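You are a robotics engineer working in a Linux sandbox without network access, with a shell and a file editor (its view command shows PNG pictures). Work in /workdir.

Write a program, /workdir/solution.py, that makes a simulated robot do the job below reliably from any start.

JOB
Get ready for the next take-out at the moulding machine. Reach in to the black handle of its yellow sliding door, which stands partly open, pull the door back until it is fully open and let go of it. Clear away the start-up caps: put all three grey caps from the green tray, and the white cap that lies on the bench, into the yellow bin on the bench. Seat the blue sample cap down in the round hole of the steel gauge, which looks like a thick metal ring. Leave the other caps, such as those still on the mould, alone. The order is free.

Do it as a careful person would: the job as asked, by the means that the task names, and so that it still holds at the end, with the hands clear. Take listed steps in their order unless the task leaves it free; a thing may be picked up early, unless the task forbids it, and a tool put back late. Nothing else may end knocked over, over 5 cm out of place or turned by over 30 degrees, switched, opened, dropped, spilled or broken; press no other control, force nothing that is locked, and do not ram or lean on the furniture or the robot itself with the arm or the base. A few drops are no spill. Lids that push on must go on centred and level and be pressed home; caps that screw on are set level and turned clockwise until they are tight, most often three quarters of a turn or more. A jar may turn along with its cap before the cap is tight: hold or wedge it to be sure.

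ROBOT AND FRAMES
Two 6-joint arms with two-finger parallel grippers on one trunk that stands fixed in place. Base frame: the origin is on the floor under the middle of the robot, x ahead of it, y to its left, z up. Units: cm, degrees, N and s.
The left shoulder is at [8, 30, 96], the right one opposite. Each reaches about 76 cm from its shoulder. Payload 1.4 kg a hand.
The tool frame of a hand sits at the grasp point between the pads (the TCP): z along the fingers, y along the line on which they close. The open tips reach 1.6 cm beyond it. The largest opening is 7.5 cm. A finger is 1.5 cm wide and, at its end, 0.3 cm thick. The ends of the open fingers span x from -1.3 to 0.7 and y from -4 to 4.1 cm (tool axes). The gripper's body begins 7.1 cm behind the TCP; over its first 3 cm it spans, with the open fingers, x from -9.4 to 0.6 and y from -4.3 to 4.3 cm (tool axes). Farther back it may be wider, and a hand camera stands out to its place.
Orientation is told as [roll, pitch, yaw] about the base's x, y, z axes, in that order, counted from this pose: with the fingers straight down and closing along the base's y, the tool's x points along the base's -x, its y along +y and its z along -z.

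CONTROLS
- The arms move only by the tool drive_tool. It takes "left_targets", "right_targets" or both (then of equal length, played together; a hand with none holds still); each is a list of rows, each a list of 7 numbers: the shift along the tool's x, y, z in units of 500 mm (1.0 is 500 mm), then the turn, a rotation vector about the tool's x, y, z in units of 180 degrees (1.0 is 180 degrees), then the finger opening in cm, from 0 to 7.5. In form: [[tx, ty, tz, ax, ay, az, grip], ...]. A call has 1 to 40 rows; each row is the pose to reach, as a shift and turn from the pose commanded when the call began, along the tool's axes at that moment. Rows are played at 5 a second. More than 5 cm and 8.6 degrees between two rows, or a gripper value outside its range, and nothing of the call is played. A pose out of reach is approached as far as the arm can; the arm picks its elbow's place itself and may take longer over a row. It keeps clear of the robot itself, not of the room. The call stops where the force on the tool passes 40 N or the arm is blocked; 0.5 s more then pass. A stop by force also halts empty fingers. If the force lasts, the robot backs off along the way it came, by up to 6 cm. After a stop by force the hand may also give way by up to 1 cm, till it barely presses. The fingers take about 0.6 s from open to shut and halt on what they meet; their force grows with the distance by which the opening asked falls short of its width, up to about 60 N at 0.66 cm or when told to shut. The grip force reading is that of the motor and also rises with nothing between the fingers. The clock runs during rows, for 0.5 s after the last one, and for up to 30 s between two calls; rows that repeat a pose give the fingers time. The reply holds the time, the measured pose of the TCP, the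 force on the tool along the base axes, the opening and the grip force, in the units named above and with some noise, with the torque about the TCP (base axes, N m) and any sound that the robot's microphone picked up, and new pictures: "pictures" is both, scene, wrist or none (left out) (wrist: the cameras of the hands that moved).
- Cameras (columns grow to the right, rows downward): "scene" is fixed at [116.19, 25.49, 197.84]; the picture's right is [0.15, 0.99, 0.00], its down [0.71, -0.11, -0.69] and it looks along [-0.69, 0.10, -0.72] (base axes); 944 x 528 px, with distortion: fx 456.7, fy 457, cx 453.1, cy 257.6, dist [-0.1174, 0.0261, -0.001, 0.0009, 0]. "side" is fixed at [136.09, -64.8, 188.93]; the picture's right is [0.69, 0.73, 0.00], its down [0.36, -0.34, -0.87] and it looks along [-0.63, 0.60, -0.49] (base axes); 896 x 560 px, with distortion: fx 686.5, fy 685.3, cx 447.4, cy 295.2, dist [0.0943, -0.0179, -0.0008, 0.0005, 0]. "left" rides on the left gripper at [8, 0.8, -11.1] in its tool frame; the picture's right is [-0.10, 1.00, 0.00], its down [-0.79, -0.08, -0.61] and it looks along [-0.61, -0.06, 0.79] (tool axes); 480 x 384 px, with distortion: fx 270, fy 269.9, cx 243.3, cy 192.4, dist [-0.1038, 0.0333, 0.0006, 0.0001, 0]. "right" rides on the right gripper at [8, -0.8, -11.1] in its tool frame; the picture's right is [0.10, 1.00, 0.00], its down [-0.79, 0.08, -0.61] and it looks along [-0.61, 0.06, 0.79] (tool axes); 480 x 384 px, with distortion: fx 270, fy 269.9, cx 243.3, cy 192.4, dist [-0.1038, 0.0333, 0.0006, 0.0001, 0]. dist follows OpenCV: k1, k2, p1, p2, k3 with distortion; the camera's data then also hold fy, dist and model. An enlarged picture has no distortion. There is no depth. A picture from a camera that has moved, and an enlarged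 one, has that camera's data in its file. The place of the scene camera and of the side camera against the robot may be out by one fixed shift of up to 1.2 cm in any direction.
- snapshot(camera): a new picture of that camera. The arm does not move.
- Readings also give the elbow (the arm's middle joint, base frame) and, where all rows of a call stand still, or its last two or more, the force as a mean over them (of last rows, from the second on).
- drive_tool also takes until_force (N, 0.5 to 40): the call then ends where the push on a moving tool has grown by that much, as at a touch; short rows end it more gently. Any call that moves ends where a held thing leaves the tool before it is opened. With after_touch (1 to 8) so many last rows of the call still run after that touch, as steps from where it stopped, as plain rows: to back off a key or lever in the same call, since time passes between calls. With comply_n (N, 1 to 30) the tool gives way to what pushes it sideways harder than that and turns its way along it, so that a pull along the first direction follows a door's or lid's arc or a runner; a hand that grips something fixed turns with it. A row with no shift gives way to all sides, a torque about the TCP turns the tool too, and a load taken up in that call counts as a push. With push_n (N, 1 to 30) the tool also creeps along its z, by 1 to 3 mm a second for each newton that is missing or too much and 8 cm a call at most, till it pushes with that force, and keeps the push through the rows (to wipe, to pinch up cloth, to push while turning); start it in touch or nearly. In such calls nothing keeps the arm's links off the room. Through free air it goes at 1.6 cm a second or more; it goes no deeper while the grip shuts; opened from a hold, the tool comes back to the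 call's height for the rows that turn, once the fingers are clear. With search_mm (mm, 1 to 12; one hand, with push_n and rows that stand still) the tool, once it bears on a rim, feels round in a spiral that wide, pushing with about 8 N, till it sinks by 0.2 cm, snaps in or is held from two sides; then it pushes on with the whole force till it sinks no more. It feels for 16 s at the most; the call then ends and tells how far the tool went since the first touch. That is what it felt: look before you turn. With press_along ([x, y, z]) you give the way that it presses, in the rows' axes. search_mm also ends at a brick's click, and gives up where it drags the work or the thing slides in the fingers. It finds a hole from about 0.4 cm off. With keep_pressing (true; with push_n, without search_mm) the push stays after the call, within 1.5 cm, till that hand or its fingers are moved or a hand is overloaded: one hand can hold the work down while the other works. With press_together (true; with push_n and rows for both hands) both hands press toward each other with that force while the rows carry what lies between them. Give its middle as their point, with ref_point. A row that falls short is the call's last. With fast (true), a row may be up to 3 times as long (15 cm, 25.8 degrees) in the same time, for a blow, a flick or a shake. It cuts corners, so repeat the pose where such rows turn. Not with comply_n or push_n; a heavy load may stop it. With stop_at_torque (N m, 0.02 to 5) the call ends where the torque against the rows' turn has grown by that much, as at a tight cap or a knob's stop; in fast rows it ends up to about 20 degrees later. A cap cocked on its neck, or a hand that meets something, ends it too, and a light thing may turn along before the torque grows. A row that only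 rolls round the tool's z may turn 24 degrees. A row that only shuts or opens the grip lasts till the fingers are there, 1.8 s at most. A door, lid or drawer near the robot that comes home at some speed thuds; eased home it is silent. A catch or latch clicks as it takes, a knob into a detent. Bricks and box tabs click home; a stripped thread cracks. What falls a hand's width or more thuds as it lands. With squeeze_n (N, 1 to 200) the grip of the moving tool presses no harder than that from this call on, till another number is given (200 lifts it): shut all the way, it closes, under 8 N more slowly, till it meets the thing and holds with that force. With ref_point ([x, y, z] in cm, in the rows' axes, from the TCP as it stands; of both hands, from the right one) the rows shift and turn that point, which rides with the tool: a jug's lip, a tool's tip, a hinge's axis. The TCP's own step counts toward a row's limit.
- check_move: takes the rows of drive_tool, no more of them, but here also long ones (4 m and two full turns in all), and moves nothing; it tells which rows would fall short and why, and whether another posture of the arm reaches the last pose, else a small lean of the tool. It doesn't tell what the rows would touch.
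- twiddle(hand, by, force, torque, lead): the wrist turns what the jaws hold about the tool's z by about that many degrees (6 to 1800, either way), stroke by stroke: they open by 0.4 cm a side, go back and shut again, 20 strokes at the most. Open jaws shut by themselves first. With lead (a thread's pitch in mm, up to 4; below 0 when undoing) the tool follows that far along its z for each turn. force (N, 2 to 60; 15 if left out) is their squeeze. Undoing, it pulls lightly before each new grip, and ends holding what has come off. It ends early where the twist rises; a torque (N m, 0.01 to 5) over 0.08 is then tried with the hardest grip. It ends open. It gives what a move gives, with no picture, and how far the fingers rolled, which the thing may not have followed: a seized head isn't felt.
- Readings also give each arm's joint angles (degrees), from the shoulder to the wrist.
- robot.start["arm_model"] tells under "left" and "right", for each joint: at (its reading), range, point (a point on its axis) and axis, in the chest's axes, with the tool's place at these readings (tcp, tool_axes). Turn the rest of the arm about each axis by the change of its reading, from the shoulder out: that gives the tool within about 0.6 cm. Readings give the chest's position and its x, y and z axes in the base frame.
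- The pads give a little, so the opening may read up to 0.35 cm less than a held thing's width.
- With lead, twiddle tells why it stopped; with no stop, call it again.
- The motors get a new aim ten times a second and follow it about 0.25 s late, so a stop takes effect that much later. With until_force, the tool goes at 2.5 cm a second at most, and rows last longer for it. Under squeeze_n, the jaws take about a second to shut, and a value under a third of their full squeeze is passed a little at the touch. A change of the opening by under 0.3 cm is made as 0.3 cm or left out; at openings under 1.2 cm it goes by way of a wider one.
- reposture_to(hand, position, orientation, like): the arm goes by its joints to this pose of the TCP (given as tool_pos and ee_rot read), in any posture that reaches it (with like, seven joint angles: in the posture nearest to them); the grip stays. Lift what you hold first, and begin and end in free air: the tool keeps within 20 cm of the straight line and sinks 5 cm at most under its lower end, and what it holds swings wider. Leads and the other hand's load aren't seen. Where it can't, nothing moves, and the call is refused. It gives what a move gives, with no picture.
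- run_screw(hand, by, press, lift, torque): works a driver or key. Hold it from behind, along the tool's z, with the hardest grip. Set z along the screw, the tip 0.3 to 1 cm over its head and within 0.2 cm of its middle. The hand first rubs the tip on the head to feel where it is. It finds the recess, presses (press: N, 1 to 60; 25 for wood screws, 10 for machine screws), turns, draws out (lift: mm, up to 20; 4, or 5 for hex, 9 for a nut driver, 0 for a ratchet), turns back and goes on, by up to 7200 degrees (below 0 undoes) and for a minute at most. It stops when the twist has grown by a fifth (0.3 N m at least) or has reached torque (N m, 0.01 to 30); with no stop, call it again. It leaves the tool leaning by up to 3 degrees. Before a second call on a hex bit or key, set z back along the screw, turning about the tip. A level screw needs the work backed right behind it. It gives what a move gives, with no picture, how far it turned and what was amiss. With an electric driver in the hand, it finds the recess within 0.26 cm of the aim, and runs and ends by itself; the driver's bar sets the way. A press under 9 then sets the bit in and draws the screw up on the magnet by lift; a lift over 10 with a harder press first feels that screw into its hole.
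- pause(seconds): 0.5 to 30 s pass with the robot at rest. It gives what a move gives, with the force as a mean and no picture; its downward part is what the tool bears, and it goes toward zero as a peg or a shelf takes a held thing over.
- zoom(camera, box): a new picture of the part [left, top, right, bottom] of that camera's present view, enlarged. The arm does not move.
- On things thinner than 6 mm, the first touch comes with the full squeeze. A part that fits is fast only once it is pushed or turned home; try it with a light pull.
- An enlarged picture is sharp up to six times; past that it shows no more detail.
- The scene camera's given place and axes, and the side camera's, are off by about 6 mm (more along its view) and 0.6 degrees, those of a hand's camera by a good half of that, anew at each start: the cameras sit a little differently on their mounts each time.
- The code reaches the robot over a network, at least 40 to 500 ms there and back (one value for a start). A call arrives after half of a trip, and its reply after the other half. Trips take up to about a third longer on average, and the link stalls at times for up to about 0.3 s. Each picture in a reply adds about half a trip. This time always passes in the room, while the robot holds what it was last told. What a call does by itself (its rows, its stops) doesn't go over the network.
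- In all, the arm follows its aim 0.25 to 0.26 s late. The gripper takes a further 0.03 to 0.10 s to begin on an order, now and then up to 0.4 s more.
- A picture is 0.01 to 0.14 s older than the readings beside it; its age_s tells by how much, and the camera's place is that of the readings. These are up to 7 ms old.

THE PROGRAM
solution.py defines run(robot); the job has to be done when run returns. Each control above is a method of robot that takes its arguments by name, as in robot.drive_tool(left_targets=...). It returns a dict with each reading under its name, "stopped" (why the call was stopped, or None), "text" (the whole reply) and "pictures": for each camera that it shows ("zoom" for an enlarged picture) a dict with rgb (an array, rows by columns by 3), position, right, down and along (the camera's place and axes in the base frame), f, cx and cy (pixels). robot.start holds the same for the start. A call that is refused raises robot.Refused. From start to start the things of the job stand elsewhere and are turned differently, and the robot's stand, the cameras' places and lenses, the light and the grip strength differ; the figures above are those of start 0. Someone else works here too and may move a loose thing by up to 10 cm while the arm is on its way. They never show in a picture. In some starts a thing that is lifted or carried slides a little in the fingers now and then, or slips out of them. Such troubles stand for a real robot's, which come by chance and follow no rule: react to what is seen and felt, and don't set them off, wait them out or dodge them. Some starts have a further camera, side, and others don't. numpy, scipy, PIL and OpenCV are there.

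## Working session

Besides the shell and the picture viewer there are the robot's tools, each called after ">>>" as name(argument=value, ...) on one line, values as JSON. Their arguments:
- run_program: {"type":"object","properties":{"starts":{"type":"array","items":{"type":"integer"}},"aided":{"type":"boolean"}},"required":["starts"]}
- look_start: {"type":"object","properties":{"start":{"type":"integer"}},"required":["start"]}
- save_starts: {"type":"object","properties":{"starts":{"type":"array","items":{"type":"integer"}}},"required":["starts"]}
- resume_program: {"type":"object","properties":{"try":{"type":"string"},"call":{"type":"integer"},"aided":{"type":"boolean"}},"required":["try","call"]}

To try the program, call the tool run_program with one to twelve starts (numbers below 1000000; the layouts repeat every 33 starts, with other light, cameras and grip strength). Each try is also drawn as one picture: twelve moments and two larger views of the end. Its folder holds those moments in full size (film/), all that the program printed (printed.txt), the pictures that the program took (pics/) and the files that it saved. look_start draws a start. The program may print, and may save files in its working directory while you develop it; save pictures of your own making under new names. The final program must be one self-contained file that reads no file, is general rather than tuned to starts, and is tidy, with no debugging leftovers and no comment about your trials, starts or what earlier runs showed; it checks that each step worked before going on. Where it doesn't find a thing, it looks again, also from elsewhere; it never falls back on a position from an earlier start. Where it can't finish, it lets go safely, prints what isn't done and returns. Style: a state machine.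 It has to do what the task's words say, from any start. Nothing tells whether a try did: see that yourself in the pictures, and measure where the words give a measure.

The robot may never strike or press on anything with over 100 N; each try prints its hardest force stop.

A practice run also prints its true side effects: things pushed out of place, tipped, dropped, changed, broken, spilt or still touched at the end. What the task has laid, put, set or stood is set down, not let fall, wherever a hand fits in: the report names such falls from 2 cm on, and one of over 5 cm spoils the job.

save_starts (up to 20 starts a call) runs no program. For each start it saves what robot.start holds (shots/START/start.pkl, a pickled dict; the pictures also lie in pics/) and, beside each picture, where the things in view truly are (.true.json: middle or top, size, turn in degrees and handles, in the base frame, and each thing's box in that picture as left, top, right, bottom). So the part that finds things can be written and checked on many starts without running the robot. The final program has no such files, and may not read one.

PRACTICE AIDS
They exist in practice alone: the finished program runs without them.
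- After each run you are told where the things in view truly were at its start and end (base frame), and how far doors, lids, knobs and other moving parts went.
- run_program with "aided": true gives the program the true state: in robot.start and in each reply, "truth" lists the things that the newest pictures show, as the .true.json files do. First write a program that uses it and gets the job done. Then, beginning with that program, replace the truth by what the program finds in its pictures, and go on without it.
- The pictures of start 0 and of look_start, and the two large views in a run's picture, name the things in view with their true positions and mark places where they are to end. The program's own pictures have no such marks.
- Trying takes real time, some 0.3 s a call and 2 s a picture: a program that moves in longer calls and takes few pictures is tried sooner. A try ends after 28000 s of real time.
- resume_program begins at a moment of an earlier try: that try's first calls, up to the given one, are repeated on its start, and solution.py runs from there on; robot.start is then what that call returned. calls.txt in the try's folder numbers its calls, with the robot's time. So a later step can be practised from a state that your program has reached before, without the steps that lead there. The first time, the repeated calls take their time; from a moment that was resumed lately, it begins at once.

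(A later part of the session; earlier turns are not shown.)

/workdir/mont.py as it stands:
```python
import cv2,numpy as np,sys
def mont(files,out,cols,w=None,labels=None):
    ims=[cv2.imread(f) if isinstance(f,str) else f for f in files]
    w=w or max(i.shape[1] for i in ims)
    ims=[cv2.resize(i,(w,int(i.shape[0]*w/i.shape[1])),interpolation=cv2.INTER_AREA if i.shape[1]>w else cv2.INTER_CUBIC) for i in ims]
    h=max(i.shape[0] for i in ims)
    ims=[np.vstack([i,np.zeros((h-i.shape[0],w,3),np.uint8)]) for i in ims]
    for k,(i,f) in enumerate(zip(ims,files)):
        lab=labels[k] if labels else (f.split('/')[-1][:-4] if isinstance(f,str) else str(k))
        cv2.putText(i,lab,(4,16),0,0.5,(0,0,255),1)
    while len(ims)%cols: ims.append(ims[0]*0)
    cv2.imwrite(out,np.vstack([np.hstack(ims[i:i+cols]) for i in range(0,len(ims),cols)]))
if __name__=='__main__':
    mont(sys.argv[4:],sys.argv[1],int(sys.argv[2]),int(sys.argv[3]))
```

```bash
cd /workdir && cat parts/6_plan*; cat src/off.py; cat src/lay.py
```

```text
# ----------------------------------------------------------------------------- planning

FAR = 5.0                                                   # clearances are not told apart beyond this
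STAND = (18.5, 44.0, 89.5)                                  # how far the robot's own stand reaches in x, y and z
PAD = np.array([0.0, 0.0, 0.8])                             # the point between the pads that takes hold of a cap
SHAFT = (0.0, 2.5, 5.0, 8.0, 11.5)                          # heights passed on the way out of the bin
PARK = {"left": np.array([0.0, -10, 80, 60, 0, 0]), "right": np.array([-50.0, -10, 80, 60, 0, 0])}     # joint angles
DOOR_TRAVEL = 36.0                                          # the pull for which the arm's reach is planned


class Grip(NamedTuple):
    """A way to hold a cap."""
    opening: float      # before taking hold
    released: float     # the opening that lets go
    aside: float        # of the cap's middle from the pads, along the closing line
    depth: float        # of the pads below the cap's rim
    squeeze: float
    gaps: tuple         # the readings between which the fingers hold the cap

    def pose(self, at, heading, lean):
        """The hand's pose on a cap that stands at a place."""
        R = hand_axes(heading, lean)
        return pose(at + (CAP.height - self.depth) * UP - self.aside * R[..., 1] - R @ PAD, R)


PINCHES = [Grip(2.2, 1.5, aside, 0.6, 20.0, (0.1, 1.4)) for aside in (2.75, -2.75)]      # by the wall
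CLASP = Grip(WIDEST, 6.5, 0.0, 0.6, 20.0, (4.8, 6.2))                                     # round the outside
HIGH_CLASP = CLASP._replace(depth=0.1, squeeze=28.0)                                # leaves the lower part free


def search(cost, low, high, count=1200, rounds=5):
    """The cheapest point of a box and its cost, by sampling that closes in on the best few."""
    rng, low, high = np.random.default_rng(0), np.array(low, float), np.array(high, float)
    points = rng.uniform(low, high, (count, len(low)))
    costs = cost(points)
    for k in range(rounds):
        best = np.argsort(costs)[:16 // (k + 1) + 1]
        near = np.repeat(points[best], count // 4 // len(best), 0)
        near = np.clip(near + rng.normal(size=near.shape) * (high - low) * 0.08 * 0.6 ** k, low, high)
        points, costs = np.vstack([points[best], near]), np.r_[costs[best], cost(near)]
    return points[costs.argmin()], costs.min()


def lack(value, wanted):
    """The square of the share by which a value falls short of what is wanted."""
    return np.maximum(1 - value / wanted, 0) ** 2


def lifted(side, T, rise):
    """Poses straight above the given ones, leaning further forward where the arm needs it to reach."""
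    outward = (place(T) - SHOULDER[side]) * (1, 1, 0)
    hinge = np.cross(outward / length(outward)[..., None], UP)
    tries = np.array([pose(place(T) + np.multiply.outer(rise, UP), turn(hinge * np.radians(extra)) @ axes(T))
                      for extra in (0, 3, 6, 10, 15, 22, 30)])
    room = np.minimum(joint_room(solve_arm(side, tries)), 5)
    return np.take_along_axis(tries, room.argmax(0)[None, ..., None, None], 0)[0]


class Planner:
    """Finds poses and ways for one arm that it reaches and that keep clear of everything."""

    def __init__(self, scene, side):
        self.scene, self.side, self.arm = scene, side, scene.arms[side]
        self.other = SIDES[side == "left"]

    def joints(self, T):
        return solve_arm(self.side, self.scene.reading_for(self.side, T))

    def lifted(self, T, rise):
        return lifted(self.side, self.scene.reading_for(self.side, T), rise) @ self.scene.hands[self.side].correction()

    def point_room(self, points, skip=()):
        """Least distance of each row of points from the things, the machine and the robot's stand."""
        points = points.astype(np.float32)
        x, y, z = np.moveaxis(points, -1, 0)
        room = np.minimum(np.maximum(np.maximum(x - STAND[0], np.abs(y) - STAND[1]), z - STAND[2]), FAR)
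        room = np.minimum(room, self.scene.door.clearance(points))
        for thing in self.scene.standing():
            if thing not in skip:
                (cx, cy, cz), span = thing.place, length(thing.shape.half) + FAR
                near = (z < cz + thing.shape.height + FAR) & (np.abs(x - cx) < span) & (np.abs(y - cy) < span)
                local = carry(inverse(thing.pose).astype(np.float32), points[near])
                harmless = 0.7 * (thing.kind == "binned")
                room[near] = np.minimum(room[near], thing.shape.clearance(local) + harmless)
        return room.min(-1)

    def link_room(self, q):
        """Least distance of the arm's links from the machine, the bench things and the other, parked arm."""
        balls = place_arm(self.side, q)[1]
        room = np.minimum(balls[..., 2] - (BENCH + TRAY.height), self.scene.door.clearance(balls))
        for box in self.scene.all("bin"):
            room = np.minimum(room, BIN.clearance(carry(inverse(box.pose), balls)))
        hand, theirs = place_arm(self.other, PARK[self.other])
        theirs = np.vstack([theirs, carry(hand, np.array([[-3, 0, -4.0]]))])
        room = np.minimum(room, length(balls[..., None, :] - theirs).min(-1) - 12)
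        return np.minimum((room - LINK_RADIUS).min(-1), FAR)

    def room(self, T, gap, held=None, skip=()):
        """Clearance of the arm at hand poses, with a cap at the pose `held` in the hand; below zero out of reach."""
        q = self.joints(T)
        room = np.full(len(T), -9.0)
        ok = joint_room(q) > 0
        if ok.any():
            points = carry(T[ok], hand_points(round(gap * 2) / 2))
            room[ok] = np.minimum.reduce([self.point_room(points, skip), self.link_room(q[ok]),
                                          points[..., 2].min(-1) - BENCH + 0.3])
            if held is not None:
                points = carry(T[ok] @ held, CAP_POINTS)
                room[ok] = np.minimum.reduce([room[ok], self.point_room(points, skip) + 0.5,
                                              points[..., 2].min(-1) - BENCH + 0.6])
        return room

    def strain(self, T):
        """A cost for postures near the limits of the joints; very high beyond them."""
        q = self.joints(T)
        room = joint_room(q)
        return np.where(room > 1.5, 2 * lack(room, 16) + np.nan_to_num(q[:, 4] / 60) ** 2 + np.nan_to_num(q[:, 5] / 110) ** 2, 500)

    def route(self, goal, gap, held=None, skip=()):
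        """Legs of a clear way from the present pose to a goal, going over things where needed; None if there is none."""
        here = self.scene.hand(self.side)
        ends = self.room(np.array([here, goal]), gap, held, skip)
        best = (-np.inf, None)
        rises = sorted(((a, b) for a in (0, 3, 6, 10, 15) for b in (0, 3, 6, 10, 15)), key=sum)
        for detour in (False, True):
            for first, last in rises:
                up, down = self.lifted(here, float(first)), self.lifted(goal, float(last))
                stops = [self.arm.joints, self.joints(up), self.joints(down), self.joints(goal)]
                if detour:
                    stops.insert(2, np.r_[(stops[1][0] + stops[2][0]) / 2, 0, 85, 50, 0, 0])
                if joint_room(np.array(stops[1:])).min() < 0:
                    continue
                legs = [np.linspace(a, b, int(np.abs(b - a).max() / 1.5) + 3)[1:] for a, b in zip(stops, stops[1:])
                        if np.abs(b - a).max() > 0.6] or [stops[-1][None]]
                poses = place_arm(self.side, np.vstack(legs))[0] @ self.scene.hands[self.side].correction()
                wanted = np.minimum.reduce([np.full(len(poses), 2.2)] + [
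                    min(end, 2.2) - 0.3 + 0.25 * length((place(poses) - place(T))[:, :2]) for end, T in zip(ends, (here, goal))])
                spare = (self.room(poses, gap, held, skip) - wanted).min()
                if spare >= 0:
                    return legs
                best = max(best, (spare, legs), key=lambda option: option[0])
        return best[1] if best[0] > -0.8 else None

    def lookout(self, point, gap, held=None, distance=27.0, aside=0.0):
        """A hand pose from which the camera sees a point well, as steeply as the reach allows."""
        mount = self.scene.cameras[self.side].own
        bearing = np.degrees(np.arctan2(*(point - SHOULDER[self.side])[1::-1]))

        def poses(x):
            R = hand_axes(x[:, 0], x[:, 1])
            sight = R @ (-np.sin(0.28), 0, np.cos(0.28))
            return pose(point - x[:, 2:] * sight - R @ place(mount), R)

        def cost(x):
            T = poses(x)
            return (self.strain(T) + 30 * lack(self.room(T, gap, held), 4.5) + (x[:, 1] / 25) ** 2
                    + ((x[:, 0] - bearing - aside) / 25) ** 2 + ((x[:, 2] - distance) / 6) ** 2)

        x, least = search(cost, (bearing - 60, -20, distance - 5), (bearing + 60, 50, distance + 25), 400, 3)
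        return poses(x[None])[0] if least < 40 else None

    def grasp(self, cap, grip, lean=15.0, firmness=0.3, seat=None):
        """The cost, heading and lean of the best grasp on a cap; a hand that leans alike must also reach a seat."""
        def ease(T, gap, skip):
            above = self.lifted(T, 4.5)
            return (self.strain(T) + self.strain(above)) / 2 + 60 * lack(self.room(T, gap, skip=skip), 1.3)

        def cost(x):
            total = ease(grip.pose(cap.place, x[:, 0], x[:, 1]), grip.opening, [cap]) + firmness * ((x[:, 1] - lean) / 10) ** 2
            if seat:
                total += ease(grip.pose(seat.place + 2.2 * UP, x[:, 2], x[:, 1]), 6.5, [cap, seat])
            return total

        x, least = search(cost, (-160, -25, -160), (160, 60, 160), 1200 if seat else 600, 4)
        return least, x[0], x[1]

    def rise_needed(self, points, margin):
        """How far each row of points has to go up to clear the bin's floor and everything else."""
        points = points.astype(np.float32)
        rise = BENCH + BIN.floor + margin / 2 - points[..., 2]
        for thing in self.scene.standing():
            keep, top = margin / 2 if thing.kind == "binned" else margin, thing.place[2] + thing.shape.height
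            near = (points[..., 2] < top + keep) & (np.abs(points[..., :2] - thing.place[:2].astype(np.float32))
                                                    < length(thing.shape.half) + keep).all(-1)
            aside = np.maximum(thing.shape.aside(carry(inverse(thing.pose).astype(np.float32), points[near])), 0)
            over = top + np.sqrt(np.maximum(keep ** 2 - aside ** 2, 0)) - points[near, 2]
            rise[near] = np.maximum(rise[near], np.where(aside < keep, over, -9))
        return rise.max(-1)

    def drop(self, held, gap):
        """The cost and hand pose of the best way to set a held cap down in the bin."""
        box, middle = self.scene.one("bin"), carry(held, MIDDLE)[0]
        bearing = np.degrees(np.arctan2(*(box.place - SHOULDER[self.side])[1::-1]))

        def poses(x):
            R = hand_axes(bearing + x[:, 2], x[:, 3]) @ spin(2, x[:, 4])
            T = pose(carry(box.pose, np.pad(x[:, :2], ((0, 0), (0, 1))) + MIDDLE + BIN.floor * UP) - R @ middle, R)
            ok, fall = joint_room(self.joints(shifted(T, 2 * UP))) > 0, np.full(len(x), 99.0)
            fall[ok] = np.maximum(self.rise_needed(carry(T[ok], hand_points(gap)), 1.0),
                                  self.rise_needed(carry(T[ok] @ held, CAP_POINTS), 0.5))
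            return shifted(T, fall[:, None] * UP), fall

        def cost(x):
            T, fall = poses(x)
            total = 3 * fall + 8 * np.maximum(fall - 1.4, 0) + 15 * np.maximum(fall - 3.8, 0)
            total += (tilt(T @ held) / 40) ** 4 + 0.6 * (8 - length(x[:, :2])) + self.strain(T) / 2
            best = np.argsort(total)[:60]
            total += 200
            total[best] += (self.strain(self.lifted(T[best], SHAFT[-1])) / 2 - 200
                            + 60 * lack(self.link_room(np.nan_to_num(self.joints(T[best]))), 1.0)
                            + sum(60 * lack(self.room(self.lifted(T[best], rise), gap, held), 0.9) for rise in SHAFT[2:4]))
            return total

        reach = BIN.half - BIN.wall - CAP.half - 0.3
        x, least = search(cost, (*-reach, -45, 0, -90), (*reach, 45, 70, 90), 4800, 7)
        return least, poses(x[None])[0][0]

    def relay(self, held, gap):
        """A hand pose that stands a held cap, amid the known things, where the other arm reaches it; None if none does."""
        scene = self.scene
        known = np.vstack([carry(thing.pose, thing.shape.plan) for thing in scene.standing() if thing.sightings > 1])
        bench = ConvexHull(known[:, :2]).equations

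        def poses(x):
            at = np.c_[x[:, :2], [scene.floor_at((*xy, 0)) + 0.3 for xy in x[:, :2]]]
            return pose(at, spin(2, x[:, 2])) @ inverse(held)

        def cost(x):
            T, at = poses(x), np.c_[x[:, :2], np.full(len(x), BENCH + 1.0)]
            inside = -(x[:, :2] @ bench[:, :2].T + bench[:, 2]).max(1)
            return (self.strain(T) + self.strain(self.lifted(T, 4.5)) + 60 * lack(self.room(T, gap, held), 1.0)
                    + 60 * lack(inside, 3.5) + 30 * lack(self.point_room(at[:, None]), FAR)
                    + (np.maximum(length(at - SHOULDER[self.other]) - 55, 0) / 4) ** 2)

        x, least = search(cost, (*known.min(0)[:2], -180), (*known.max(0)[:2], 180), 1600, 5)
        return poses(x[None])[0] if least < 40 else None

    def seat(self, held):
        """The heading of a held cap at which the arm best brings it down into the gauge."""
        gauge, headings = self.scene.one("gauge"), np.arange(-180, 180, 4.0)
        low, high = (pose(gauge.place + z * UP, spin(2, headings)) @ inverse(held) for z in (GAUGE.floor, GAUGE.height + 1))
        room = self.room(shifted(low, 0.7 * UP), 6.5, skip=[gauge])
        return headings[np.argmin(self.strain(low) + self.strain(high) + 60 * lack(room, 1.5))]

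    def pull(self):
        """The hand's pose on the door's handle, such that the arm can follow the door all the way; None if it cannot."""
        door = self.scene.door

        def poses(x):
            return pose(door.place + x[:, 2:] * UP, hand_axes(x[:, 0], x[:, 1]))

        def cost(x):
            T = poses(x)
            stops = [shifted(T, (-back, 0, 0)) for back in np.linspace(0, DOOR_TRAVEL, 7)]
            stops = [shifted(T, -9 * T[:, :3, 2])] + stops + [shifted(stops[-2], -5 * T[:, :3, 2])]
            q = np.nan_to_num([self.joints(stop) for stop in stops])
            face = door.place[1] + door.FACE - carry(T, hand_points(6.5))[..., 1].max(1)
            return (np.mean([self.strain(stop) for stop in stops], 0) + 30 * lack(self.link_room(q).min(0), 2.0)
                    + (np.diff(q[1:-1], axis=0) ** 2).sum((0, 2)) / 70 ** 2 + 30 * lack(face, 1.6)
                    + ((x[:, 0] - 65) / 40) ** 2 + ((x[:, 1] - 90) / 30) ** 2 + (x[:, 2] / 6) ** 2)

        x, least = search(cost, (5, 55, -5), (100, 120, 5), 800, 5)
        return poses(x[None])[0] if least < 45 else None
import sys,pickle,time,types; sys.path.insert(0,'/workdir/src')
import numpy as np,cv2,main,kin
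from main import *
from lay import layout
from mont import mont
np.set_printoptions(precision=2,suppress=True,linewidth=170,sign=' ')
def fake(r,h):
    T=pose(*kin.pose(r,h));return types.SimpleNamespace(side=h,pose=T,gap=r[h+'_finger_gap'],joints=solve_arm(h,T))
def draw(view,sc,k=1):
    im=cv2.resize((view.image*(0.6+0.4*view.free[...,None])).astype(np.uint8)[...,::-1],None,fx=k,fy=k,interpolation=cv2.INTER_CUBIC)
    for t in sc.things:
        ok=visible_edges(view,t,sc.standing())
        col=(255,0,255) if t.lost else (0,0,255) if t.seen else (0,200,255)
        if ok.any():
          for u in (view.project(carry(t.pose,t.shape.points[ok]))+.5)*k-.5: cv2.circle(im,tuple((u*8).astype(int).tolist()),8,col,-1,cv2.LINE_AA,3)
    return im
def errors(sc,L):
    true={'tray':[L['tray']],'bin':[L['bin'][:2]],'gauge':[L['gauge']],'blue':[L['blue']],'plain':L['grey']+[L['white']]}
    out=[];E=[]
    for k,P in true.items():
        got=[t.place[:2] for t in sc.all(k)]
        for p in P:
            e=min([g-p for g in got],key=np.linalg.norm,default=np.array([99,99.]))
            if length(e)>3.5: out.append('MISS '+k)
            else:E.append(e)
        out+=['FALSE %s %s'%(k,g) for g in got if min(length(g-np.array(P)))>3.5]
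    E=np.array(E) if E else np.zeros((1,2))
    return out,E.mean(0),length(E-E.mean(0)).max()
def replay(run):
    """yields (camera, picture, arms) for each picture of a recorded run"""
    log=pickle.load(open(f'/workdir/runs/{run}/log.pkl','rb'));st=log[0][2];arms={h:fake(st,h) for h in SIDES}
    yield st,arms
    for cam,p in st['pictures'].items(): yield cam,p
    for name,kw,r in log[1:]:
        if 'left_tool_pos' in r: arms.update({h:fake(r,h) for h in SIDES})
        for cam,p in r.get('pictures',{}).items(): yield (kw['camera'] if cam=='zoom' else cam),p
PARK={'left':np.array([0,-10,80,60,0,0.]),'right':np.array([-50,-10,80,60,0,0.])}
def true_scene(s):
    st=pickle.load(open(f'/workdir/shots/{s}/start.pkl','rb'));arms={h:fake(st,h) for h in SIDES};sc=Scene(st,arms);L=layout(s)
    for h in SIDES: arms[h].joints=PARK[h];arms[h].pose=place_arm(h,PARK[h])[0]
    sc.door.reset(pose(L['handle']))
    sc.add('tray',pose((*L['tray'],74)));sc.add('bin',pose((*L['bin'][:2],74),spin(2,L['bin'][2])));sc.add('gauge',pose((*L['gauge'],74)))
    sc.add('blue',pose((*L['blue'],74)))
    for c in L['grey']+[L['white']]: sc.add('plain',pose((*c,74)))
    for t in sc.things:t.sightings=3
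    return sc
def angles(T):
    R=axes(T);return np.round([np.degrees(np.arctan2(-R[0,1],R[1,1])),np.degrees(np.arctan2(-R[2,0],-R[2,2])),np.degrees(np.arcsin(R[2,1]))]).astype(int).tolist()
import json,glob,pickle,numpy as np
def things(s):
    T={}
    for f in sorted(glob.glob(f'/workdir/shots/{s}/pics/000_*.true.json')):
        for t in json.load(open(f))['things']:
            T[(t['name'],tuple(t.get('centre',t.get('top'))))]=t
    return list(T.values())
def layout(s):
    T=things(s);g=lambda n:[t for t in T if t['name']==n]
    tray=g('green cap tray')[0];b=g('yellow regrind bin')[0];ga=g('cup gauge')[0];d=g('yellow safety door')
    caps=[t for t in g('ribbed cap') if t['centre'][2]<80]
    grey=[t['centre'][:2] for t in caps if t['foot_top_z'][0]>74.2]
    rest=sorted([t['centre'][:2] for t in caps if t['foot_top_z'][0]<74.2],key=lambda c:c[1])
    return dict(handle=d[0]['handles'][0] if d else None,tray=tray['centre'][:2],bin=b['centre'][:2]+[b['yaw']],gauge=ga['centre'][:2],grey=grey,white=rest[0],blue=rest[-1])
if __name__=='__main__':
    for s in range(33):
        L=layout(s);st=pickle.load(open(f'/workdir/shots/{s}/start.pkl','rb'))
        print(s,'H',L['handle'][:2] if L['handle'] else None,'T',L['tray'],'B',L['bin'],'W',L['white'],'Bl',L['blue'],'cam',np.round(st['pictures']['scene']['position']),np.round(st['pictures']['side']['position']))
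```

View /workdir/v/b.png

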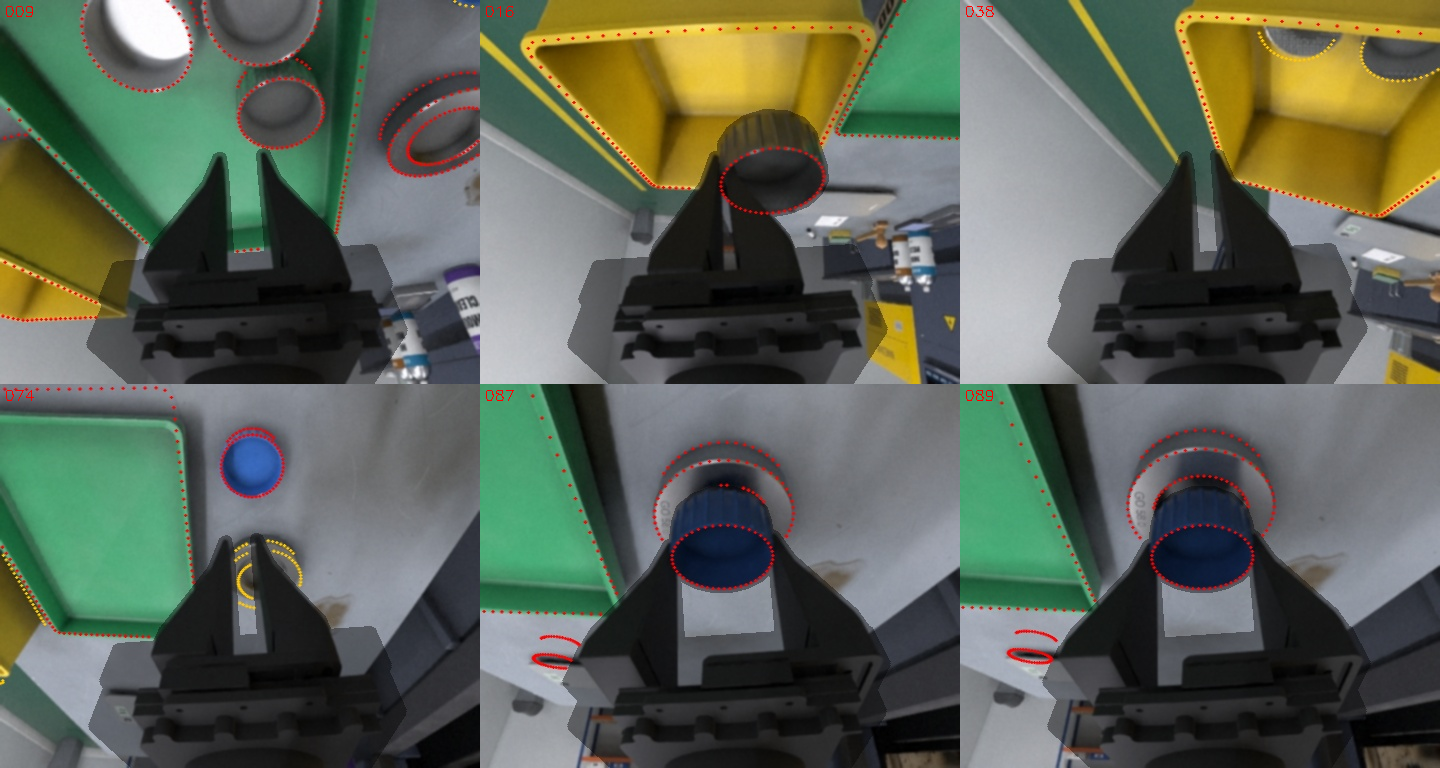

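```bash
cd /workdir && ls runs; cut -c1-220 runs/013_start0/trace.txt | sed -n '1,200p' | awk '$1>=70 && $1<=100'; ls runs/013_start0
```

```text
003_start0
004_start0
005_start0
006_start0
007_start0
008_start0
009_start0
010_start0
011_start0
012_start1
012_start10
012_start14
012_start22
012_start29
012_start3
012_start31
012_start9
013_start0
 71   200    look tra(57.0,21.6) bin(62.6,-1.1) blu(46.1,38.1) | lost [] inbin 3
 71   200 pick_start_up_cap right
 71   200 pick_sample right
 74   213    look tra(54.3,21.7) blu*(45.3,38.0)err(-0.65,-0.03) | lost [] inbin 3
 76   216    look tra(54.8,21.9) gau(58.9,40.4) blu*(46.3,38.2)err(0.32,0.22) | lost [] inbin 3
 78   218    look tra(54.7,21.9) gau(58.9,40.4) blu*(46.3,38.2)err(0.28,0.23) | lost [] inbin 3
 83   228 offer_sample left
 85   230    look tra(54.8,21.9) gau*(58.7,40.4)err(-0.29,-0.04) | lost [] inbin 3 held True [0.22 0.   1.78] tilt 2
 87   232    look tra(54.8,21.9) gau*(58.7,40.7)err(-0.25,0.35) pla(85.2,19.9) | lost [] inbin 3 held True [0.26 0.01 1.73] tilt 2
 87   232 insert_sample left
 89   234    look tra(54.8,21.9) gau*(58.7,40.8)err(-0.13,0.36) pla(85.1,19.9) | lost [] inbin 3 held True [0.29 0.01 1.69] tilt 0
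 92   256    ! None 
 92   256 SETBACK the cap does not go into the hole [58.63 40.78 78.35] gap 5.63
 92   256 recover left
 94   262 offer_sample left
 96   265    look tra(54.8,21.9) pla(85.3,19.9) | lost [] inbin 3 held True [0.29 0.02 1.68] tilt 2
 98   268    look tra(54.8,21.8) | lost [] inbin 3 held True [0.29 0.01 1.63] tilt 7
100   272    look tra(54.8,21.8) bin(62.6,-1.1) gau*(57.5,40.6)err(-0.07,0.29) | lost [] inbin 3 held True [0.3  0.01 1.61] tilt 7
calls.txt
film
film.png
log.pkl
ov
pics
printed.txt
solution.py
trace.txt
```

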